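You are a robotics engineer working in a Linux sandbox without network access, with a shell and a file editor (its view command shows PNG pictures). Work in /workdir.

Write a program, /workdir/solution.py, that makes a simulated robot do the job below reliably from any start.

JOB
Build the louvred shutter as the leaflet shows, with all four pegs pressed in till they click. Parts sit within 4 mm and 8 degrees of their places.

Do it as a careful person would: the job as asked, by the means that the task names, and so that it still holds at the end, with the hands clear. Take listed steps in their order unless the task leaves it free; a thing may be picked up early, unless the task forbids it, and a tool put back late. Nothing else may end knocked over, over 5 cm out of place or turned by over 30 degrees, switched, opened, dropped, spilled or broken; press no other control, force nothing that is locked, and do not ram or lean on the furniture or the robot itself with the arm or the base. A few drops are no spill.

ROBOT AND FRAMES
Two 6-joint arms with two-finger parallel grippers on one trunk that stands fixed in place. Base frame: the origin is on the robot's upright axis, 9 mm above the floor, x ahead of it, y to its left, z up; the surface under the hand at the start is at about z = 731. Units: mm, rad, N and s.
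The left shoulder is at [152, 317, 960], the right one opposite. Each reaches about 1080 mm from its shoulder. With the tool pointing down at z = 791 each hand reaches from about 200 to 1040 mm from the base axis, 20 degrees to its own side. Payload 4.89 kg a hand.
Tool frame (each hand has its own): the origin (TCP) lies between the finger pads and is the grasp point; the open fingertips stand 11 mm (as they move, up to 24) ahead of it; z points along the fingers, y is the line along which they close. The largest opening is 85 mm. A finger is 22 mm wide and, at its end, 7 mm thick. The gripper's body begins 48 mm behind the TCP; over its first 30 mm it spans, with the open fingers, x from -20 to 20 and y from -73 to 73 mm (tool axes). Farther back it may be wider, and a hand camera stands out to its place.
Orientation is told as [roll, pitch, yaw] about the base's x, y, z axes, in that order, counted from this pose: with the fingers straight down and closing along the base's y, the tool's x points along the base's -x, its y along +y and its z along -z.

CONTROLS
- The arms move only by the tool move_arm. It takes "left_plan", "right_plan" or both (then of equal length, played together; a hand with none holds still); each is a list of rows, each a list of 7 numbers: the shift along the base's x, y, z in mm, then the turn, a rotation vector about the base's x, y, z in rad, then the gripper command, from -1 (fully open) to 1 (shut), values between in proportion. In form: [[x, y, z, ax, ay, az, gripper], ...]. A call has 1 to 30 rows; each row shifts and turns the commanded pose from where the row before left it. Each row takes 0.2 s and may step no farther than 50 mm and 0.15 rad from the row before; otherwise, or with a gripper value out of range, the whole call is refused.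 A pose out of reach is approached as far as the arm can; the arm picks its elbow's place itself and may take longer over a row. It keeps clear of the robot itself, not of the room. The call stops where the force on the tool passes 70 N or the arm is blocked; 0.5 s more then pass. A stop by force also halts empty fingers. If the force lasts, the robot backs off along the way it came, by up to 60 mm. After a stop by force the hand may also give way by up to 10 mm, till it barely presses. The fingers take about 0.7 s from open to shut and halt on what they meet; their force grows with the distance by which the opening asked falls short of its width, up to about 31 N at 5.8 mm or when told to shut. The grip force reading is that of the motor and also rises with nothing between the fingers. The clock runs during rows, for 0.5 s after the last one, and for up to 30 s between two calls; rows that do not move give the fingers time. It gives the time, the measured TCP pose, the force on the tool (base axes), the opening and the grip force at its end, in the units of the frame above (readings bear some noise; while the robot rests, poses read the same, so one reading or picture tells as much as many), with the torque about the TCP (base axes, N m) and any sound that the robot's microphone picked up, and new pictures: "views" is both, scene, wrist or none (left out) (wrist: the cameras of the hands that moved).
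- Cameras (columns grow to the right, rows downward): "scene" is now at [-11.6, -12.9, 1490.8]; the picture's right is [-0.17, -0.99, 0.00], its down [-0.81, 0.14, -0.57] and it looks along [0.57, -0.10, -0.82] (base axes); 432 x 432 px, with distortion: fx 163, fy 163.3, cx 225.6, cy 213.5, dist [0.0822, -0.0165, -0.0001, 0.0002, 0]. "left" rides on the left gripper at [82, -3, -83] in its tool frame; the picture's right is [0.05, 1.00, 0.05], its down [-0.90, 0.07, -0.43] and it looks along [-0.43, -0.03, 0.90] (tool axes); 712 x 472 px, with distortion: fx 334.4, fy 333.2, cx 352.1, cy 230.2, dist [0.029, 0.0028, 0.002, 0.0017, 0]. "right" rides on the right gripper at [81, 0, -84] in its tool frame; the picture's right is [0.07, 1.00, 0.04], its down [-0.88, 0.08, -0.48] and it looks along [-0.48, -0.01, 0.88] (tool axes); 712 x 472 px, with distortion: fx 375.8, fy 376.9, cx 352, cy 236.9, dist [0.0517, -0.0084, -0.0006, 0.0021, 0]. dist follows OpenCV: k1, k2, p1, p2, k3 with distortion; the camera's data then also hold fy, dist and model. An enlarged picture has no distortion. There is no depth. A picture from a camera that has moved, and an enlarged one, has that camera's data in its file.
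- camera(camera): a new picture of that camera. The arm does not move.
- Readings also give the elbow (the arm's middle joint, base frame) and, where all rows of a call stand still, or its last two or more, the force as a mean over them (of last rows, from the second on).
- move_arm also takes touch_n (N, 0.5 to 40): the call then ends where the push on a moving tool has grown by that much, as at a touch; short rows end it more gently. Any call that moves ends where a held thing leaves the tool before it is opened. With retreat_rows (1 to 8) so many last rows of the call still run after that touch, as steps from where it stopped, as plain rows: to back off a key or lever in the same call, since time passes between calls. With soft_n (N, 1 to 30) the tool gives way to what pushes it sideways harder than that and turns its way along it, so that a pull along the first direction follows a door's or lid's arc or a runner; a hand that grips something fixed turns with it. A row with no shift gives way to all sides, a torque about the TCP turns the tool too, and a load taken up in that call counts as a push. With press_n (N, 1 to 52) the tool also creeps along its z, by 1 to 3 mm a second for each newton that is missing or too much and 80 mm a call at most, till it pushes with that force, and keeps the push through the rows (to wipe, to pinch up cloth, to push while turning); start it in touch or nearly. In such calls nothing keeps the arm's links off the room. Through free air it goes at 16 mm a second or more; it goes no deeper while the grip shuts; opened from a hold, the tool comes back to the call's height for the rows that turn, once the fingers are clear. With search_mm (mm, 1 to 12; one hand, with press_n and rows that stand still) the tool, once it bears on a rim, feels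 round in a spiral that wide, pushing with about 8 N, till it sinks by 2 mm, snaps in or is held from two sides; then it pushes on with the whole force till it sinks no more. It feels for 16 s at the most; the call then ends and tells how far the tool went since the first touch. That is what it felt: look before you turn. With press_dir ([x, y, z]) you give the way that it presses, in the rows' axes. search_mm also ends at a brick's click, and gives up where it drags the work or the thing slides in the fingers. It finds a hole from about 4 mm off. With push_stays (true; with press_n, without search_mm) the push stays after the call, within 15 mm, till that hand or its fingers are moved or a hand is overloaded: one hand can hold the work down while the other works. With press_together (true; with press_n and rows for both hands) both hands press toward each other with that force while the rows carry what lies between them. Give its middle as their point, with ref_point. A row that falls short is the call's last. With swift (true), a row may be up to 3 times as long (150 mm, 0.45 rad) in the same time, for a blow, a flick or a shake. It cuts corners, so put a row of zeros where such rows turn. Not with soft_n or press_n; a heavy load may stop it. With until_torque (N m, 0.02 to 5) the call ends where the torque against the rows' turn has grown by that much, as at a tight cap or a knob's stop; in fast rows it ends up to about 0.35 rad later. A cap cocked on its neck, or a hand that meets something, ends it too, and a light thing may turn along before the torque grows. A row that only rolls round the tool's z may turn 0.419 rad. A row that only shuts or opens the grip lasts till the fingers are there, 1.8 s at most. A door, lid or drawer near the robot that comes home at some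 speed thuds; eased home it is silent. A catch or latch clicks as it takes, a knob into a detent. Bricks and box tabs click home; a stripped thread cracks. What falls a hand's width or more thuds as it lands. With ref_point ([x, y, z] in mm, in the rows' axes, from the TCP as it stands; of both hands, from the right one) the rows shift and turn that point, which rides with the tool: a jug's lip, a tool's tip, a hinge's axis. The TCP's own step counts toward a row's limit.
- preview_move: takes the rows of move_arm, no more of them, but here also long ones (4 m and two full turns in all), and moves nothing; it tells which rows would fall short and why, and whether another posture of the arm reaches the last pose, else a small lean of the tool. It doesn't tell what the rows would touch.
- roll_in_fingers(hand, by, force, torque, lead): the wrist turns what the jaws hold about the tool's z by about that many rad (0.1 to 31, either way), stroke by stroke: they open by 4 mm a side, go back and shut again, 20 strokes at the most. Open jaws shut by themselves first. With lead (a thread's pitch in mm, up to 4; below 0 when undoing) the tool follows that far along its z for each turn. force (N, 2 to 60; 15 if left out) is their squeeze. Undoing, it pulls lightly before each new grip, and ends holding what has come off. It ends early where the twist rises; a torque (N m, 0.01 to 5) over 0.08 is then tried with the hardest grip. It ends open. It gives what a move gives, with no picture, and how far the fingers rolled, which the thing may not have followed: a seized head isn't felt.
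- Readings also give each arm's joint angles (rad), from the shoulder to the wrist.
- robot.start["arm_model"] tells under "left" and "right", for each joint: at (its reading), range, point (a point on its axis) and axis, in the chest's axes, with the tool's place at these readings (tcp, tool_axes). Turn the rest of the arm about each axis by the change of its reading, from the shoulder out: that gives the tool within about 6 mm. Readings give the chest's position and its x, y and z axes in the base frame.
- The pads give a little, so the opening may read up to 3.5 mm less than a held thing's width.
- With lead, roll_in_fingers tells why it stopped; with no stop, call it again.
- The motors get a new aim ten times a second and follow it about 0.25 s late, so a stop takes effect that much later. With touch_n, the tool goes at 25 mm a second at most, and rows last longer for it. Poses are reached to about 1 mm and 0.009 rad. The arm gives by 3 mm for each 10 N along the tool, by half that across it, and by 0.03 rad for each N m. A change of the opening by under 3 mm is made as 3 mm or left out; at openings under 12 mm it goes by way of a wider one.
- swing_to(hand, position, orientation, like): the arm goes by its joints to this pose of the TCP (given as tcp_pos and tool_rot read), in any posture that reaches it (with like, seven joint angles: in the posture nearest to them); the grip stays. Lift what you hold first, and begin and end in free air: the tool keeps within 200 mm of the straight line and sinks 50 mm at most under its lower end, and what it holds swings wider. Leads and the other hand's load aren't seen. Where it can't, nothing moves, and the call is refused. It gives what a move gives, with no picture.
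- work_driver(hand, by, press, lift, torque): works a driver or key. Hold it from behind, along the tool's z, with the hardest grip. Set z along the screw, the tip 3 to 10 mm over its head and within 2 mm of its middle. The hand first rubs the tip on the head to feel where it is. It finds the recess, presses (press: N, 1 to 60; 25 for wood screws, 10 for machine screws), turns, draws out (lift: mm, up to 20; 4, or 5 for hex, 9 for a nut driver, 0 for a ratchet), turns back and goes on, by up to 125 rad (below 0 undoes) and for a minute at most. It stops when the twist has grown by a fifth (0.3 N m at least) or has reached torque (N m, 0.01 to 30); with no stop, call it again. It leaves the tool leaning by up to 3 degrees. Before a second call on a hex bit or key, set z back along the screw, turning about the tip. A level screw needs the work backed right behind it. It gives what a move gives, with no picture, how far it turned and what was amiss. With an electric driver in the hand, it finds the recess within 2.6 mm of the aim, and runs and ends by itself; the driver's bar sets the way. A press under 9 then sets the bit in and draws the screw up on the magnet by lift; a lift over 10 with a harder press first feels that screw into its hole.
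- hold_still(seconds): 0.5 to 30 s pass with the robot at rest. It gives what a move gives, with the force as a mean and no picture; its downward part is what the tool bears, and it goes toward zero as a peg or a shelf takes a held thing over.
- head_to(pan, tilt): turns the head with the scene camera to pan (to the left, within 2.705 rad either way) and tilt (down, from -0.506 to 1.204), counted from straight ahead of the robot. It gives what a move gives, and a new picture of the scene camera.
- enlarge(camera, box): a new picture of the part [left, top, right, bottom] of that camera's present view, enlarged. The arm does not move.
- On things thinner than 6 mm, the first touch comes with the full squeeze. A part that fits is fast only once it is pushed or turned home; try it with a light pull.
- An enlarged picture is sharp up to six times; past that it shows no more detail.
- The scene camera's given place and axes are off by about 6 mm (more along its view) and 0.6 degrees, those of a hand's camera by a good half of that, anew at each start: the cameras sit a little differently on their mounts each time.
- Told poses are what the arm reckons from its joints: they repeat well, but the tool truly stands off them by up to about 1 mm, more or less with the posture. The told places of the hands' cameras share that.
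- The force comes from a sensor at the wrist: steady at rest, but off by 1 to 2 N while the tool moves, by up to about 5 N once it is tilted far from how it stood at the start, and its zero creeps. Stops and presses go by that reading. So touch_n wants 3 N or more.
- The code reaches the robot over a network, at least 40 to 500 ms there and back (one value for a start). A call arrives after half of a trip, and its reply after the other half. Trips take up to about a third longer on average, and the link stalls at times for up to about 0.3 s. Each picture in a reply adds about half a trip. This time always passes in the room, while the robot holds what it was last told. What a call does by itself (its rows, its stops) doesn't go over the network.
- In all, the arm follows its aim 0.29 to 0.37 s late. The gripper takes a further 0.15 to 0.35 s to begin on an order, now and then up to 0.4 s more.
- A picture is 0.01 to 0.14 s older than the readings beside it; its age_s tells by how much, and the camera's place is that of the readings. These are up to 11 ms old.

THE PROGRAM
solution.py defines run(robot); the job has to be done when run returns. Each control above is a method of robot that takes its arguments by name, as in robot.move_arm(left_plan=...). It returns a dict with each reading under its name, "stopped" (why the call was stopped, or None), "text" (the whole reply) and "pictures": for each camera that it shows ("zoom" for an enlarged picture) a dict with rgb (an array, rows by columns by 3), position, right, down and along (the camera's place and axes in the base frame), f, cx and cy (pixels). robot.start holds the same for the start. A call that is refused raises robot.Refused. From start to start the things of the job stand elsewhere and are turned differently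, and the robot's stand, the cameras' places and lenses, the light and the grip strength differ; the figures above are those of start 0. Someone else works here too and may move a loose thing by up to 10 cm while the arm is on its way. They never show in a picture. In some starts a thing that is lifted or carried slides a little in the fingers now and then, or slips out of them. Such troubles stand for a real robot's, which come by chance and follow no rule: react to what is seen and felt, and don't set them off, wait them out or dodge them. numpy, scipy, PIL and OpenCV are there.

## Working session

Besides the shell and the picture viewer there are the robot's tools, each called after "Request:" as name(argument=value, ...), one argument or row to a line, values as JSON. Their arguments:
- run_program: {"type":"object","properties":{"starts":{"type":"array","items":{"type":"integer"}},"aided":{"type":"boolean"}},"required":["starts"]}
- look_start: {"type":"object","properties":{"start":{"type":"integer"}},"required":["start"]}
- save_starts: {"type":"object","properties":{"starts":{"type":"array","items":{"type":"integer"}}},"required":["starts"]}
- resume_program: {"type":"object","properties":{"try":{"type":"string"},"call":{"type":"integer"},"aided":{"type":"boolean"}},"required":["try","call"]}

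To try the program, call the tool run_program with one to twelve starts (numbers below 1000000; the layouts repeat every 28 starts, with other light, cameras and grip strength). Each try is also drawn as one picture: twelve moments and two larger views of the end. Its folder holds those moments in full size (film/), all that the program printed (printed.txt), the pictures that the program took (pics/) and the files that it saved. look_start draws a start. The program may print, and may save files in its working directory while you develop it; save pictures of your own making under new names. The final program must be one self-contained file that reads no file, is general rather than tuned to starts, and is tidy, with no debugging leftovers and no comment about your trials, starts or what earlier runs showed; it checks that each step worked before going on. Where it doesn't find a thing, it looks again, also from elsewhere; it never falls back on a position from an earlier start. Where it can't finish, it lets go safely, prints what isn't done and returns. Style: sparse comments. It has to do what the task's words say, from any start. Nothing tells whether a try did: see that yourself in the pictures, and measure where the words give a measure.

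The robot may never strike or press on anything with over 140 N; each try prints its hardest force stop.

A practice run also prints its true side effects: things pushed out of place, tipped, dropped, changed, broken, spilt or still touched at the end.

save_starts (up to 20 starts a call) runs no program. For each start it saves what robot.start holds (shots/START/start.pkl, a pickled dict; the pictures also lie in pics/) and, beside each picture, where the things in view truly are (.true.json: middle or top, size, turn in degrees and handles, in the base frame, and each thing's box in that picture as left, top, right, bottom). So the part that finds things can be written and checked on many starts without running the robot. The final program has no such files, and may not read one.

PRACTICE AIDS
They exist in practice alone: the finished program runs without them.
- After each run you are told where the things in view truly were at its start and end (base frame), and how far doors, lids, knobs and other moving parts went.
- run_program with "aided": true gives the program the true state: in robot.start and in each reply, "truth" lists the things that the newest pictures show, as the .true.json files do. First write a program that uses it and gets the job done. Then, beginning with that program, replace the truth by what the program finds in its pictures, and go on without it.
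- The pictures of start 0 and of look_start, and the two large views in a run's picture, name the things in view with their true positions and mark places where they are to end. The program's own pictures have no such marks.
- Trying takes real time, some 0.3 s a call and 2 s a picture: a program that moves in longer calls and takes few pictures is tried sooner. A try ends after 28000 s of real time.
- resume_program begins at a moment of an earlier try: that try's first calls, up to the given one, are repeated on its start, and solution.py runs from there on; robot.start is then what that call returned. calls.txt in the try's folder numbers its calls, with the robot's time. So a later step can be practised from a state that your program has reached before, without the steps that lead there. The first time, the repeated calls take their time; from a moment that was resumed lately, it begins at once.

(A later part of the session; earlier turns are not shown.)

```bash
cd /workdir && cat src/80_job.py
```

```text
# ------------------------------------------------------------------- grasps

def pinches(face, width, tilts, offsets, depths, sides=(1,), rolls=(0,)):
    """Tool poses, costs and widths for gripping, across its x, a face that looks along its z."""
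    tilt, offset, depth, side, roll = grid(np.radians(tilts), offsets, depths, sides, np.radians(rolls)).T
    advance = (depth - 11 * abs(np.sin(tilt))) / np.cos(tilt) - fingertip(width)
    attitudes = turn(Y, roll) @ turn(X, tilt) @ turn(Z, side * np.pi / 2) @ DOWN
    costs = (offset / 45) ** 2 + 2.5 * (1 - depth / depths[0]) + 25 * abs(roll)
    return face @ shift(np.outer(offset, Y)) @ attitudes @ shift(np.outer(advance, Z)), costs, np.full(len(costs), width)


def upward(poses):
    """The steepest way that runs along the pads."""
    closing = poses[..., :3, 1]
    return 60 * unit(Z - closing[..., 2:] * closing)


class Kind:
    """How a kind of part is gripped and brought home.

    It goes in with a grip as wide as the first grasps; the others only serve to hand it over. Shorts are the
    distances from its seat at which it may be let go, and marks are points by which its place in the hand shows.
    """

    def __init__(self, name, shape, seats, flips, grasps, shorts, hover, marks):
        self.name, self.shape, self.seats, self.flips = name, shape, seats, flips
        self.grasps, self.costs, self.widths = map(np.concatenate, zip(*grasps))
        self.width = self.widths[0]
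        self.shorts, self.hover, self.marks = np.array(shorts), hover, marks


HALF_TURNS = turn(np.array((0 * Z, X, Y, Z)), np.pi)
SLATS = Kind("slat", SLAT, SLAT_SEATS, HALF_TURNS,
             [pinches(shift(20 * Z), 6, range(-50, 51, 10), (-50, -35, -20, 0, 20, 35, 50), (22, 13)),
              pinches(axes_pose(3 * X, Z, X), 40, (-40, -20, 0, 20, 40), (-70, -45, -20, 20, 45, 70), (8, 5, 3.5))],
             shorts=(1.5, 10, 18, 26, 31), hover=55, marks=((0, -88, 20), (0, 88, 20)))
STRIPS = Kind("strip", STRIP, STRIP_SEATS, HALF_TURNS,
              [pinches(axes_pose(6 * Z, Y, Z), 40, range(-40, 41, 10), range(-60, 61, 15), (7, 4.5)),
               pinches(axes_pose(6 * Z, Y, Z), 40, (-20, 0, 20), (-50, -25, 0, 25, 50), (8, 6.5), rolls=(-14, -8, 8, 14)),
               pinches(axes_pose(20 * Y, Z, Y), 12, (-40, -20, 0, 20, 40), (-70, -45, -20, 20, 45, 70), (22, 13))],
              shorts=(0, 1, 2, 3), hover=14, marks=((-100, 0, 6), (100, 0, 6)))
PEGS = Kind("peg", PEG, shift(HOLES + 7 * Z), headings(0, 15),
            [pinches(axes_pose(21 * Z, Y, Z), 16, range(-50, 51, 10), (0,), (14, 12)),
             pinches(axes_pose((8, 0, 11.5), -Y, X), 16, range(25, 70, 5), (0,), (14.5, 12.5), (-1, 1)),
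             pinches(axes_pose((4, 0, -12), -Y, X), 8, (-40, -20, 0, 20), (0,), (10.5, 8.5), (-1, 1))],
            shorts=(6, 12, 15), hover=31, marks=((0, 0, -19), (0, 0, 19)))
PRESS_TILTS = np.radians(np.arange(-50, 51, 10))
PRESSES = shift(19 * Z) @ turn(Y, PRESS_TILTS) @ DOWN @ shift(np.outer(10.5 * np.sign(PRESS_TILTS), X) - fingertip(0) * Z)
SLIDES = np.array([shift((x, 0, 15 + z)) @ turn(Y, a) @ shift(-15 * Z) for x, z, a in grid((-8, 0, 8), (0, 7), (-0.3, -0.15, 0, 0.15, 0.3))])
HANDOVER = 25


# ---------------------------------------------------------------------- job

class Job(Scout):
    def effort(self, hand, poses, ways, opening, boxes):
        """The cost of working at each pose and leaving it by its way; infinite where that can't be done."""
        stages = np.array([shift(share * ways) @ poses for share in (0, 0.15, 0.4, 1)])
        reach = hand.linkage.spare_reach(stages).min(0)
        gap = np.where(reach > 0, 60.0, 0.0)
        for stage in stages:
            free = gap > 0
            if free.any():
                gap[free] = np.minimum(gap[free], hand.gap(stage[free], opening, boxes))
        return np.where(gap > 0, 4 * (1 + poses[..., 2, 2]) + 1 / (abs(gap) + 1) + 15 / (abs(reach) + 8), np.inf)

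    def taking(self, hand, kind, part):
        """The cost of picking a part up, by flip and grasp."""
        poses = part.pose @ kind.flips[:, None] @ kind.grasps
        costs = np.empty(poses.shape[:2])
        for width in set(kind.widths):
            some = poses[:, kind.widths == width]
            costs[:, kind.widths == width] = self.effort(hand, some, upward(some), width + 6, self.obstacles(part))
        return costs + kind.costs

    def homing(self, hand, kind, seat, grasps):
        """For each grasp: the least cost of bringing the part to a seat, and where to let go, in the seat's axes."""
        goals = (shift(np.outer(kind.shorts, Z))[:, None] @ kind.flips).reshape(-1, 4, 4)
        seat = self.frame.pose @ seat
        costs = self.effort(hand, seat @ goals[:, None] @ grasps, 55 * seat[:3, 2], kind.width + 7, self.obstacles())
        costs = self.varied(costs + 1.5 * goals[:, 2, 3:] / kind.shorts.max())
        return costs.min(0), goals[costs.argmin(0)]

    def prospects(self, hand, kind, seat):
        """For each grasp: the cost of going on to a seat, by way of the other hand if need be."""
        marks, fitting = place(inv(kind.grasps), kind.marks), kind.widths == kind.width
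        blind = ~(hand.camera.frames(marks, kind.width) & (marks[..., 0] > -30)).any(1)
        costs = np.full(len(blind), float(HANDOVER))
        costs[fitting] = np.minimum(self.homing(hand, kind, seat, kind.grasps[fitting])[0], 1.3 * HANDOVER)
        return costs + 3 * blind

    def in_the_way(self, part):
        return self.over_frame(at(part.pose)) or part.pose[2, 3] > self.table + 40

    def plan_pick(self, kind, seats):
        """Shares the parts among the open seats, and gives hand, part and grasp for the first."""
        parts = self.of_kind(kind.shape)
        if not parts:
            raise Setback(f"no {kind.name} was found")
        taking = self.varied(np.array([[self.taking(hand, kind, part) for part in parts] for hand in self.hands]))
        onward = np.array([[self.prospects(hand, kind, seat) for seat in seats[:len(parts)]] for hand in self.hands])
        table = np.minimum((onward[:, :, None] + taking.min(2)[:, None]).min((0, 3)), 100)
        table[0] = np.where(table[0] < 100, table[0] - [200 * self.in_the_way(part) for part in parts], 1000)
        p = linear_sum_assignment(table)[1][0]
        costs = taking[:, p] + onward[:, :1]
        h, flip, grasp = np.unravel_index(costs.argmin(), costs.shape)
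        if np.isinf(costs.min()):
            raise Setback(f"no {kind.name} can be gripped")
        parts[p].pose = parts[p].pose @ kind.flips[flip]
        return self.hands[h], parts[p], grasp

    def close_views(self, camera, shape, pose):
        return [camera.zoom(at(pose), 45) if shape is PEG else camera.look()]

    def roomy_opening(self, hand, poses, openings, boxes):
        return next((o for o in openings if o <= WIDEST and hand.gap(poses, min(o + 4, WIDEST), boxes).min() > 0), openings[-1])

    def grip(self, hand, part, grasp, width, way, boxes):
        target = part.pose @ grasp
        hand.asked = self.roomy_opening(hand, shift(np.outer((0, 0.1, 0.3, 0.6), way)) @ target, width + np.array((18, 12, 6)), boxes)
        hand.line(shift(0.55 * way) @ target, 10, 3)
        left = hand.feel(target, 5)
        if left > 3.5:
            raise Setback("the fingers met something")
        if hand.touched:
            hand.line(shift(1.5 * unit(way)) @ hand.pose)
        hand.jaws(0)
        if not -3.5 < hand.opening - width < 2:
            hand.jaws(max(width, hand.opening) + 6)
            raise Setback("the grip missed")
        hand.load, hand.hold, hand.width, hand.lost_at = part.shape, inv(hand.pose) @ part.pose, width, None
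        hand.hold[1, 3] = 0

    def pick(self, kind, seats):
        hand, part, g = self.plan_pick(kind, seats)
        grasp, width, boxes = kind.grasps[g], kind.widths[g], self.obstacles(part)
        way = upward(part.pose @ grasp)
        stand_off = shift(way) @ part.pose @ grasp
        self.go(hand, stand_off, self.roomy_opening(hand, stand_off[None], (WIDEST, width + 30, width + 6), boxes))
        views = self.close_views(hand.camera, kind.shape, part.pose)
        part.pose, support = fit(views, kind.shape, part.pose, sliding(kind.shape, part.pose[2, :3], 3), 5, self.boxes(part))
        if support < 0.4:
            raise Setback(f"the {kind.name} is not where it was")
        hand.way_out = way
        self.grip(hand, part, grasp, width, way, boxes)
        self.loose.remove(part)
        hand.back_out()
        return hand

    def measure_hold(self, hand, views):
        """Finds how the part sits in the fingers, from the views of this hand and the other."""
        shape, closing, others = hand.load, hand.hold[1, :3], self.boxes()
        pose, support = best_fit(views, shape, hand.pose @ SLIDES @ hand.hold, sliding(shape, closing, 8, 1.5), 7, others)
        if support < 0.3:
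            raise Setback("the part does not show in the fingers")
        hand.hold = inv(hand.pose) @ fit(views[:1], shape, pose, sliding(shape, closing, 0.6, 0.3), 3, others)[0]

    def check_hold(self, hand, doubted=False):
        """Looks at the held part, and has the other hand look too if it seems to have slid."""
        shape, thought = hand.load, hand.pose @ hand.hold
        views = self.close_views(hand.camera, shape, thought)
        pose, support = fit(views, shape, thought, sliding(shape, hand.hold[1, :3], 1.5), 4, self.boxes())
        if not doubted and support > 0.5 and length(place(pose, shape.hull) - place(thought, shape.hull)).max() < 3:
            hand.hold = inv(hand.pose) @ pose
            return views
        witness, closing = self.other(hand), hand.pose[:3, 1]
        sight = closing * np.sign(closing[:2] @ (at(thought) - witness.linkage.shoulder)[:2]) - 0.7 * Z
        camera = self.peer(at(thought), 300, sight, hands=[witness])
        self.measure_hold(hand, views + self.close_views(camera, shape, thought))
        self.park(witness)
        return views

    def plan_handover(self, giver, kind, seat):
        """Gives the part's pose, and flip and grasp for the other hand."""
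        taker, backs = self.other(giver), shift(np.outer((0, -15, -35, -60), Z))
        grasps = (kind.flips[:, None] @ kind.grasps).reshape(-1, 4, 4)
        widths = np.tile(kind.widths, len(kind.flips))
        costs = np.tile(kind.costs + self.prospects(taker, kind, seat), len(kind.flips))
        body = [box.moved(inv(giver.hold) @ back) for box in (*hand_boxes(giver.width + 8), CAMERA_BODY) for back in backs[::2]]
        for width in set(widths):
            points, radii = hand_spheres(width + 12)
            room = clearance(place(grasps[widths == width] @ backs[:, None], points), radii, body).min(0)
            costs[widths == width] += np.where(room > 3, 15 / np.maximum(room, 1), np.inf)
        costs[(widths == giver.width) & (widths != kind.width)] = np.inf
        best = np.argsort(costs)[:80]
        angles = grid(np.arange(-0.9, 0.7, 0.3), giver.linkage.side * np.arange(-1.0, -0.3, 0.2), np.arange(-2.8, 2.9, 0.35))
        spots = [np.array((x, y, self.table + z)) for x in (650, 780) for y in (-250, 0, 250) for z in (130, 200)]
        poses = np.concatenate([self.attitudes(giver, spot, angles) @ giver.hold for spot in spots])
        poses[:, :3, 3] = np.repeat(spots, len(angles), 0)
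        poses = poses[giver.linkage.spare_reach(poses @ inv(giver.hold) @ backs[::3, None]).min(0) > 5]
        gives, takes = poses @ inv(giver.hold), poses[:, None] @ grasps[best]
        total = costs[best] + (4 * (1 + gives[:, 2, 2]) ** 2 + poses[:, 2, 3] / 70)[:, None] + 4 * (1 + takes[..., 2, 2]) ** 2
        total += 2 * taker.linkage.side * takes[..., 1, 2] + self.over_frame(at(poses))[:, None]
        total[taker.linkage.spare_reach(takes @ backs[::3, None, None]).min(0) < 5] = np.inf
        for i, j in zip(*np.unravel_index(np.argsort(total, None)[:600], total.shape)):
            boxes = self.obstacles() + giver.arm_boxes(gives[i])
            if np.isfinite(total[i, j]) and min(giver.gap(gives[i] @ backs, giver.width, self.obstacles(), True).min(),
                                                taker.gap(takes[i, j] @ backs, widths[best[j]] + 18, boxes).min()) > 15:
                return poses[i], *divmod(best[j], len(kind.grasps))
        raise Setback(f"the {kind.name} can't be handed over")

    def hand_over(self, giver, kind, seat):
        taker = self.other(giver)
        pose, flip, g = self.plan_handover(giver, kind, seat)
        self.go(giver, pose @ inv(giver.hold))
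        giver.hold = giver.hold @ kind.flips[flip]
        target = giver.pose @ giver.hold @ kind.grasps[g]
        way = -60 * target[:3, 2]
        taker.asked = kind.widths[g] + 18
        self.travel(taker, shift(way) @ target)
        self.measure_hold(giver, [view for hand in (giver, taker) for view in self.close_views(hand.camera, kind.shape, pose)])
        taker.way_out = way
        self.grip(taker, Part(kind.shape, giver.pose @ giver.hold), kind.grasps[g], kind.widths[g], way, giver.blinds())
        taker.way_out, giver.way_out = None, -60 * giver.pose[:3, 2]
        giver.release(10)
        giver.back_out()
        return taker

    def ease_in(self, hand, seat, goal, end, brink, bite, aside):
        """Leads a part that barely fits between two stops in by one end, sets that to its stop and lowers the other."""
        flip = shift(-at(goal)) @ goal @ inv(hand.hold)

        def leaning(lead, along, short):
            return seat @ shift(along * lead + aside + short * Z) @ turn(np.cross(Z, lead), bite / length(end)) @ flip

        def merit(lead):
            return min(hand.linkage.spare_reach(leaning(lead, -3, brink)), 5) + lead @ flip[:3, 0]

        lead = max((unit(end), -unit(end)), key=merit)
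        hand.line(leaning(lead, -3, brink + bite + 5), 10)
        steps = (leaning(lead, -3, brink), leaning(lead, 1.2, brink), seat @ shift(0.5 * lead + aside + max(brink - bite - 1, goal[2, 3]) * Z) @ flip)
        return all(hand.feel(step) < 4 for step in steps) and hand.feel(seat @ goal @ inv(hand.hold)) < 5

    def insert(self, hand, kind, seat, goal):
        """Says whether the part went in."""
        if kind is PEGS:
            hand.line(seat @ shift(kind.hover * Z - at(goal)) @ goal @ inv(hand.hold), 10)
            return hand.feel(seat @ goal @ inv(hand.hold)) + goal[2, 3] < 18
        if kind is STRIPS:
            inward = -np.sign(at(inv(self.frame.pose) @ seat)[1]) * Y
            return self.ease_in(hand, seat, goal, 135 * X, 4.5, 4.5, 2 * inward)
        if not self.ease_in(hand, seat, goal, 88 * Y, 44.5, 6, 0 * X):
            return False
        self.check_hold(hand)
        return place(inv(seat) @ hand.pose @ hand.hold, (-88 * Y, 88 * Y))[:, 2].max() < 38

    def hole_over(self, seat, views, frame):
        """A peg's seat, shifted to where the views show the strip's hole."""
        strip = min((part for part in self.built if part.shape is STRIP), key=lambda part: length(at(part.pose) - at(seat)))
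        others = self.boxes(strip) + [box for hand in self.hands for box in hand.carried()]
        pose, support = fit(views, STRIP, frame @ strip.pose, sliding(STRIP, Z, 1), 2.5, others)
        hole = place(inv(frame) @ pose if support > 0.3 else strip.pose, seat[0, 3] * X)
        return shift(hole + Z)

    def bring(self, kind, seats):
        again = bool(self.laden())
        hand = self.laden()[0] if again else self.pick(kind, seats)
        for passes in range(4):
            if hand.width == kind.width:
                self.check_hold(hand, again and not passes)
                (cost,), (goal,) = self.homing(hand, kind, seats[0], inv(hand.hold)[None])
                if np.isfinite(cost):
                    break
            if passes == 3:
                raise Setback(f"the {kind.name}'s place is out of reach")
            hand = self.hand_over(hand, kind, seats[0])
        beside = -0.5 * at(seats[0]) * Y * (kind is STRIPS)  # a strip right above its rail would hide it
        self.go(hand, self.frame.pose @ seats[0] @ shift(beside + kind.hover * Z - at(goal)) @ goal @ inv(hand.hold) @ shift(-20 * Z))
        views = self.check_hold(hand)
        frame = self.follow_frame([hand.camera.look()] if kind is PEGS else views)
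        seat = frame @ (self.hole_over(seats[0], views, frame) if kind is PEGS else seats[0])
        hand.way_out = 55 * seat[:3, 2]
        if not self.insert(hand, kind, seat, goal):
            raise Setback(f"the {kind.name} did not go in")
        hand.release(7)
        hand.back_out()

    def sitting(self, kind, seat):
        """The pose, in the frame's axes, of the part that a look shows in a seat, or None."""
        views, frame = self.view_frame(at(seat)[:2] * 0.8, 0.25 * X * (kind is SLATS) - Z)
        if kind is PEGS:
            views = self.close_views(self.peer(place(frame @ seat, 15 * Z), 220, (0.6, 0, -1)), PEG, frame @ seat)
            guesses, spread = seat @ shift(np.outer(range(0, 19, 3), Z)), (1.5, 1.5, 4, 0.05, 0.05, FIXED)
        else:
            guesses, spread = seat[None], (0.5, FIXED, 4, 0.05, 0.01, 0.005) if kind is SLATS else (2, 2, 1, 0.03, 0.01, 0.02)
        pose, support = best_fit(views, kind.shape, frame @ guesses, spread, 4, self.boxes())
        pose = inv(frame) @ pose
        off = place(pose, kind.marks) - place(seat, kind.marks)
        near = length(off[:, :2]).max() < 5 if kind is PEGS else length(off).max() < (3 if kind is SLATS else 2)
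        return pose if near and support > 0.4 else None

    def press(self, peg):
        """Pushes a peg that stands in its hole home with the shut fingertips."""
        home = self.frame.pose @ shift(np.r_[place(peg, 15 * Z)[:2], PEGS.seats[0, 2, 3]])
        poses = (home @ PEGS.flips[:, None] @ PRESSES).reshape(-1, 4, 4)
        costs = self.varied(np.array([self.effort(hand, poses, 40 * Z, 0, self.obstacles())
                                      + 0.1 * abs(hand.linkage.posture(poses)[:, 5]) + length(at(hand.pose) - at(home)) / 5000
                                      for hand in self.hands]))
        if np.isinf(costs.min()):
            raise Setback("the peg's head is out of reach")
        h, k = np.unravel_index(costs.argmin(), costs.shape)
        hand = self.hands[h]
        self.go(hand, shift(35 * Z) @ poses[k], 0)
        hand.way_out = 40 * Z
        hand.feel(shift(-3 * Z) @ poses[k])
        if not hand.touched:
            raise Setback("the fingers missed the peg")
        reply = hand.play(hand.pose[None], 14, press_n=52, press_dir=[0, 0, -1])
        hand.line(shift(20 * Z) @ hand.pose, 5)
        hand.feel(shift(-3 * Z) @ poses[k])
        hand.back_out()

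    def regroup(self):
        for hand in self.hands:
            if not hand.load and hand.asked == 0 and hand.opening > 1:
                hand.jaws(hand.opening + 8)
            hand.back_out()
        try:
            self.view_frame()
        except Setback:
            pose, support = self.spot_frame(self.overview())
            if support > 0.35:
                self.frame.pose = flat_pose(self.above(at(pose), 0), heading(pose[:3, 0] * (pose[:3, 0] @ self.frame.pose[:3, 0])))
            self.view_frame()

    def fill(self, kind, seats):
        """Gets a part into the first of the open seats."""
        pose = None
        if self.setbacks:
            self.regroup()
            pose = None if self.laden() else self.sitting(kind, seats[0])
        if pose is None:
            if not self.laden() and (self.setbacks or self.missing(kind.shape) or len(seats) == len(kind.seats)):
                self.find(kind.shape)
            self.bring(kind, seats)
            pose = self.sitting(kind, seats[0])
        if pose is None:
            raise Setback(f"the {kind.name} does not sit in its place")
        if kind is PEGS:
            self.press(pose)
        self.built.append(Part(kind.shape, pose if kind is STRIPS else seats[0]))

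    def persist(self, step, *args):
        for self.setbacks in range(10):
            try:
                return step(*args)
            except (Setback, self.robot.Refused) as setback:
                reason = str(setback)
        raise GiveUp(reason)

    def withdraw(self):
        """Sets down whatever is still held and takes the hands away."""
        for hand in self.hands:
            hand.back_out()
            if hand.load:
                top = hand.pose
                hand.feel(shift((self.table - hand.pose[2, 3]) * Z) @ top)
                hand.way_out = at(top) - at(hand.pose)
                hand.release(10)
                hand.back_out()
        for hand in self.hands:
            self.park(hand)


def run(robot):
    job = Job(robot)
    try:
        job.persist(job.survey)
        for kind in (SLATS, STRIPS, PEGS):
            for k in range(len(kind.seats)):
                job.persist(job.fill, kind, kind.seats[k:])
    except GiveUp as reason:
        left = [f"{len(kind.seats) - sum(part.shape is kind.shape for part in job.built)} of {len(kind.seats)} {kind.name}s"
                for kind in (SLATS, STRIPS, PEGS)]
        print(f"Not done: {', '.join(left)} ({reason}).")
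    try:
        job.persist(job.withdraw)
    except GiveUp as reason:
        print(f"The hands are not clear ({reason}).")
```

```bash
cd /workdir && cat src/10_geometry.py src/20_kinematics.py src/30_views.py
```

```text
"""Builds the louvred shutter: eight slats, two cover strips, four pegs."""
import contextlib
import itertools

import cv2
import numpy as np
from scipy import ndimage
from scipy.optimize import linear_sum_assignment
from scipy.spatial.transform import Rotation

X, Y, Z = np.eye(3)
FIXED = 1e-4


class Setback(Exception):
    """A step did not work and may be tried again."""


class OutOfSight(Setback):
    """No hand's camera can be brought to bear on a place."""


class GiveUp(Exception):
    """The job cannot be finished."""


# ---------------------------------------------------------------- geometry

def unit(v):
    v = np.asarray(v, float)
    return v / np.maximum(np.linalg.norm(v, axis=-1, keepdims=True), 1e-9)


def shift(v):
    v = np.asarray(v, float)
    T = np.tile(np.eye(4), v.shape[:-1] + (1, 1))
    T[..., :3, 3] = v
    return T


def turn(axis, angle=1.0):
    v = np.asarray(angle, float)[..., None] * np.asarray(axis, float)
    T = np.tile(np.eye(4), v.shape[:-1] + (1, 1))
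    T[..., :3, :3] = Rotation.from_rotvec(v.reshape(-1, 3)).as_matrix().reshape(v.shape + (3,))
    return T


def flat_pose(position, yaw):
    return shift(position) @ turn(Z, yaw)


def axes_pose(position, x, z):
    """A pose with the given z axis and its x axis as near to x as can be."""
    z = unit(z)
    y = unit(np.cross(z, x))
    T = shift(position)
    T[:3, :3] = np.stack([np.cross(y, z), y, z], 1)
    return T


def inv(T):
    return np.linalg.inv(T)


def place(T, points):
    points = np.asarray(points, float)
    if points.ndim == 1:
        return T[..., :3, :3] @ points + T[..., :3, 3]
    return points @ np.swapaxes(T[..., :3, :3], -1, -2) + T[..., None, :3, 3]


def at(T):
    return T[..., :3, 3]


def heading(v):
    return np.arctan2(v[..., 1], v[..., 0])


def length(v):
    return np.linalg.norm(v, axis=-1)


def step_between(A, B):
    """Shift and rotation vector, in base axes, that lead from pose A to pose B."""
    return at(B) - at(A), Rotation.from_matrix(B[..., :3, :3] @ np.swapaxes(A[..., :3, :3], -1, -2)).as_rotvec()


def stepped(T, move, rotation):
    """T shifted, and turned about its own origin, in base axes."""
    return shift(at(T) + move) @ turn(rotation) @ shift(-at(T)) @ T


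def nudged(T, d):
    return T @ shift(d[:3]) @ turn(d[3:6])


def headings(z, step, span=360, about=0.0):
    return flat_pose(z * Z, about + np.radians(np.arange(-span / 2, span / 2, step)))


def grid(*ranges):
    return np.array(list(itertools.product(*ranges)), float)


class Box:
    def __init__(self, pose, half):
        self.pose, self.half = pose, np.asarray(half, float)

    @classmethod
    def between(cls, a, b):
        a, b = np.array(a, float), np.array(b, float)
        return cls(shift((a + b) / 2), abs(b - a) / 2)

    def moved(self, T):
        return Box(T @ self.pose, self.half)

    def local(self, points):
        return (points - at(self.pose)) @ self.pose[:3, :3]

    def corners(self):
        return place(self.pose, grid((-1, 1), (-1, 1), (-1, 1)) * self.half)

    def distance(self, points):
        d = abs(self.local(points)) - self.half
        return length(np.maximum(d, 0)) + np.minimum(d.max(-1), 0)

    def hides(self, points, eye, grow):
        a = self.local(points)
        d = self.local(eye) - a
        d[abs(d) < 1e-9] = 1e-9
        t0, t1 = (-self.half - grow - a) / d, (self.half + grow - a) / d
        return np.maximum(np.minimum(t0, t1).max(-1), 0) < np.minimum(np.maximum(t0, t1).min(-1), 1)


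def hidden(points, eye, boxes, grow=-0.2):
    rays, out = unit(points - eye), np.zeros(points.shape[:-1], bool)
    for box in boxes:
        to = at(box.pose) - eye
        beyond = to @ to - (length(box.half) + 3) ** 2
        near = rays @ to > (np.sqrt(beyond) if beyond > 0 else -np.inf)
        if near.any():
            out[near] |= box.hides(points[near], eye, grow)
    return out


def clearance(points, radii, boxes):
    """Least gap between spheres (the last axis but one lists them) and boxes."""
    gap = np.full(points.shape[:-2], 60.0)
    low, high = (points - radii[:, None]).min(-2), (points + radii[:, None]).max(-2)
    for box in boxes:
        corners = box.corners()
        near = np.maximum(low - corners.max(0), corners.min(0) - high).max(-1) < gap.clip(0)
        gap[near] = np.minimum(gap[near], (box.distance(points[near]) - radii).min(-1))
    return gap


# -------------------------------------------------------------- kinematics

DOWN = np.diag([-1.0, 1.0, -1.0, 1.0])
UPPER_ARM, FOREARM, SIDE_STEP, WRIST, TOOL = 425.4, 391.9, 134.1, 100.0, 242.3
STRETCH = UPPER_ARM + FOREARM - 8
ROLL_LIMIT = 3.0
STEEPEST = 1.38  # keeps the elbows ahead of the trunk
WIDEST = 85.2
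CAMERA_BODY = Box.between((40, -36, -135), (104, 36, -72))


def fingertip(opening):
    """How far the fingertips stand ahead of the TCP."""
    return np.interp(opening, (0, 21, 43, 64, 85), (24.2, 24.3, 22.3, 18.0, 11.0))


def hand_spheres(opening):
    w, t = opening / 2, fingertip(opening)
    rows = [(x, w + y, t - z, 1) for x in (-10, -5, 0, 5, 10) for y in (1, 6.5) for z in (1, 6, 12, 22, 36)
            if z == 1 or abs(x) != 5]
    rows += [(x, w + y, t - z, 4) for x in (-4, 4) for y, z in ((9.5, 21), (10.5, 30), (14, 39))]
    rows += [(x, w + 25.5, t - 51, 7) for x in (-9, 0, 9)]
    knuckle = np.interp(opening, (0, 85), (55, 63)), np.interp(opening, (0, 85), (-63, -87))
    rows += [(x, *knuckle, 9) for x in (-11, 11)]
    rows += [(x, (knuckle[0] + w + 25.5) / 2, (knuckle[1] + t - 51) / 2, 8) for x in (-11, 11)]
    rows += [(x, y, z, 8) for x in (-13, 13) for y, z in ((w + 8, t - 46), (14, -54))]
    rows += [(x, -y, z, r) for x, y, z, r in rows]
    rows += [(0, 0, -100, 40), (0, 0, -135, 43), (0, 0, -175, 45)]
    rows += [(84, -14, -92, 22), (84, 14, -92, 22), (58, 0, -118, 22)]
    rows = np.array(rows, float)
    return rows[:, :3], rows[:, 3]


def hand_boxes(opening):
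    """The gripper's outline, for telling what it hides."""
    w, t = opening / 2, fingertip(opening)
    boxes = [Box.between((-20, -66, -95), (20, 66, -48)), Box.between((-38, -42, -300), (38, 42, -78))]
    for s in (-1, 1):
        boxes += [Box.between((-11, s * w, t - 38), (11, s * (w + 7.5), t)),
                  Box.between((-8, s * (w + 6), t - 40), (8, s * (w + 16), t - 14)),
                  Box.between((-19, s * (w + 1), -60), (19, s * (w + 33), t - 37)),
                  Box.between((-19, s * 14, -70), (19, s * min(w + 52, 74), t - 54))]
    return boxes


class Linkage:
    """One arm's geometry.

    A posture is (pan, wrist distance, TCP height, pitch, lean, roll).
    """

    def __init__(self, side, shoulder):
        self.side, self.shoulder = side, np.asarray(shoulder, float)

    def posture(self, T):
        wrist = at(T) - TOOL * T[..., :3, 2] - self.shoulder
        out = np.sqrt(np.maximum(length(wrist[..., :2]) ** 2 - SIDE_STEP ** 2, 1))
        pan = heading(wrist) + self.side * np.arctan2(SIDE_STEP, out)
        M = turn(Z, -pan) @ T @ DOWN
        pitch = np.arctan2(M[..., 0, 2], M[..., 2, 2])
        lean = np.arcsin(np.clip(-M[..., 1, 2], -1, 1))
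        roll = np.arctan2(M[..., 1, 0], M[..., 1, 1])
        return np.stack([pan, out - WRIST * np.cos(pitch), T[..., 2, 3], pitch, lean, roll], -1)

    def wrist_height(self, u):
        pitch, lean = u[..., 3], u[..., 4]
        return u[..., 2] + TOOL * np.cos(pitch) * np.cos(lean) + WRIST * np.sin(pitch) - self.shoulder[2]

    def raised(self, u):
        """The upper arm's angle above the horizontal."""
        out, up = u[..., 1], self.wrist_height(u)
        d = np.clip(np.hypot(out, up), 50, UPPER_ARM + FOREARM - 0.1)
        return np.arctan2(up, out) + np.arccos((d * d + UPPER_ARM ** 2 - FOREARM ** 2) / (2 * d * UPPER_ARM))

    def in_plane(self, u, out, inward, up):
        c, s = np.cos(u[..., 0]), np.sin(u[..., 0])
        return self.shoulder + np.stack([out * c + self.side * inward * s, out * s - self.side * inward * c, up], -1)

    def pose(self, u):
        T = turn(Z, u[..., 0]) @ turn(Y, u[..., 3]) @ turn(X, u[..., 4]) @ turn(Z, u[..., 5]) @ DOWN
        wrist = self.in_plane(u, u[..., 1] + WRIST * np.cos(u[..., 3]), SIDE_STEP,
                              self.wrist_height(u) - WRIST * np.sin(u[..., 3]))
        T[..., :3, 3] = wrist + TOOL * T[..., :3, 2]
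        return T

    def spare_reach(self, T, steepest=STEEPEST, slack=0.0):
        """Reach left over in mm; below zero where the arm cannot take the pose."""
        u = self.posture(T)
        spare = STRETCH - np.hypot(u[..., 1], self.wrist_height(u))
        easy = (abs(u[..., 3:]) - slack < (1.45, 1.2, ROLL_LIMIT)).all(-1) & (self.raised(u) < steepest)
        return np.where(easy, spare, -100.0)

    def route(self, postures):
        u = np.concatenate([np.linspace(a, b, int((abs(b - a) / (0.03, 20, 20, 0.06, 0.06, 0.1)).max()) + 2)
                            for a, b in zip(postures, postures[1:])])
        farthest = np.sqrt(np.maximum((STRETCH + 4) ** 2 - self.wrist_height(u) ** 2, 1))
        u[1:-1, 1] = np.minimum(u[:, 1], farthest)[1:-1]
        return self.pose(u)

    def spheres(self, T):
        u = self.posture(T)
        out, up = u[..., 1], self.wrist_height(u)
        elbow_out, elbow_up = UPPER_ARM * np.cos(self.raised(u)), UPPER_ARM * np.sin(self.raised(u))
        balls = [(at(T) - back * T[..., :3, 2], 54) for back in (215, 262)]
        balls += [(self.in_plane(u, out + k * np.cos(u[..., 3]), SIDE_STEP, up - k * np.sin(u[..., 3])), 54) for k in (-20, 40)]
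        balls += [(self.in_plane(u, out, inward, up), 54) for inward in (70, -10)]
        for k in np.linspace(0, 0.85, 6):
            balls += [(self.in_plane(u, elbow_out + k * (out - elbow_out), 7, elbow_up + k * (up - elbow_up)), 70 - 25 * k),
                      (self.in_plane(u, (1 - k) * elbow_out, 138, (1 - k) * elbow_up), 75)]
        return np.stack([b[0] for b in balls], -2), np.array([b[1] for b in balls], float)


def paced(poses, pace):
    """Poses for evenly timed rows along a path, slower at both ends."""
    move, rotation = step_between(poses[:-1], poses[1:])
    run = np.r_[0, np.cumsum(np.maximum(length(move) / pace, length(rotation) * 330 / pace) + 1e-6)]
    count = int(run[-1]) + 3
    speed = np.minimum(np.minimum(np.arange(count), np.arange(count)[::-1]) + 1, 3)
    marks = np.interp(np.cumsum(speed) / speed.sum() * run[-1], run, np.arange(len(run)))
    k = np.minimum(marks.astype(int), len(move) - 1)
    share = (marks - k)[:, None]
    return stepped(poses[k], share * move[k], share * rotation[k])


# ---------------------------------------------------------------- pictures

class View:
    """A picture with its camera's data."""

    def __init__(self, picture):
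        self.image = np.asarray(picture["rgb"], np.float32)
        u, _, v = np.linalg.svd(np.stack([picture[k] for k in ("right", "down", "along")], 1))
        self.told = shift(picture["position"])
        self.told[:3, :3] = u @ v
        self.pose = self.told
        self.focal = np.array([picture["f"], picture.get("fy", picture["f"])], float)
        self.centre = np.array([picture["cx"], picture["cy"]], float)
        self.dist = np.array(picture.get("dist", np.zeros(5)), float)
        self.size = np.array(self.image.shape[1::-1])
        self.blinds = []

    def bend(self, xy):
        k1, k2, p1, p2 = self.dist[:4]
        x, y = xy[..., 0], xy[..., 1]
        r = np.minimum(x * x + y * y, 3.0)
        gain = 1 + k1 * r + k2 * r * r
        return np.stack([x * gain + 2 * p1 * x * y + p2 * (r + 2 * x * x),
                         y * gain + p1 * (r + 2 * y * y) + 2 * p2 * x * y], -1)

    def depth(self, points):
        return (points - at(self.pose)) @ self.pose[:3, 2]

    def project(self, points, pose=None):
        pose = self.pose if pose is None else pose
        q = (points - at(pose)) @ pose[:3, :3]
        xy = q[..., :2] / np.maximum(q[..., 2:], 1)
        return (self.bend(np.clip(xy, -5, 5)) if self.dist.any() else xy) * self.focal + self.centre

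    def ray(self, pixels):
        bent = (np.asarray(pixels, float) - self.centre) / self.focal
        xy = bent
        for _ in range(6):
            xy = xy + bent - self.bend(xy)
        return unit(np.concatenate([xy, np.ones_like(xy[..., :1])], -1) @ self.pose[:3, :3].T)

    def on_level(self, pixels, z):
        d = self.ray(pixels)
        return at(self.pose) + d * ((z - self.pose[2, 3]) / np.minimum(d[..., 2], -1e-3))[..., None]

    def pixel_mm(self, point):
        return max(self.depth(point), 20) / self.focal[0]

    def inside(self, pixels, margin=2):
        return ((pixels >= margin) & (pixels <= self.size - 1 - margin)).all(-1)

    def sees(self, points, others=()):
        seen = self.inside(self.project(points)) & (self.depth(points) > 20)
        seen[seen] = ~hidden(points[seen], at(self.pose), self.blinds, 1.5) & ~hidden(points[seen], at(self.pose), others)
        return seen

    def sample(self, pixels, image=None):
        image = self.image if image is None else image
        flat = np.asarray(pixels, np.float32).reshape(-1, 2)
        padded = np.concatenate([flat, np.zeros((1024 - len(flat) % 1024, 2), np.float32)]).reshape(-1, 1024, 2)
        values = cv2.remap(image, padded, None, cv2.INTER_LINEAR, borderMode=cv2.BORDER_REPLICATE)
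        return values.reshape((-1,) + image.shape[2:])[:len(flat)].reshape(np.shape(pixels)[:-1] + image.shape[2:])
```

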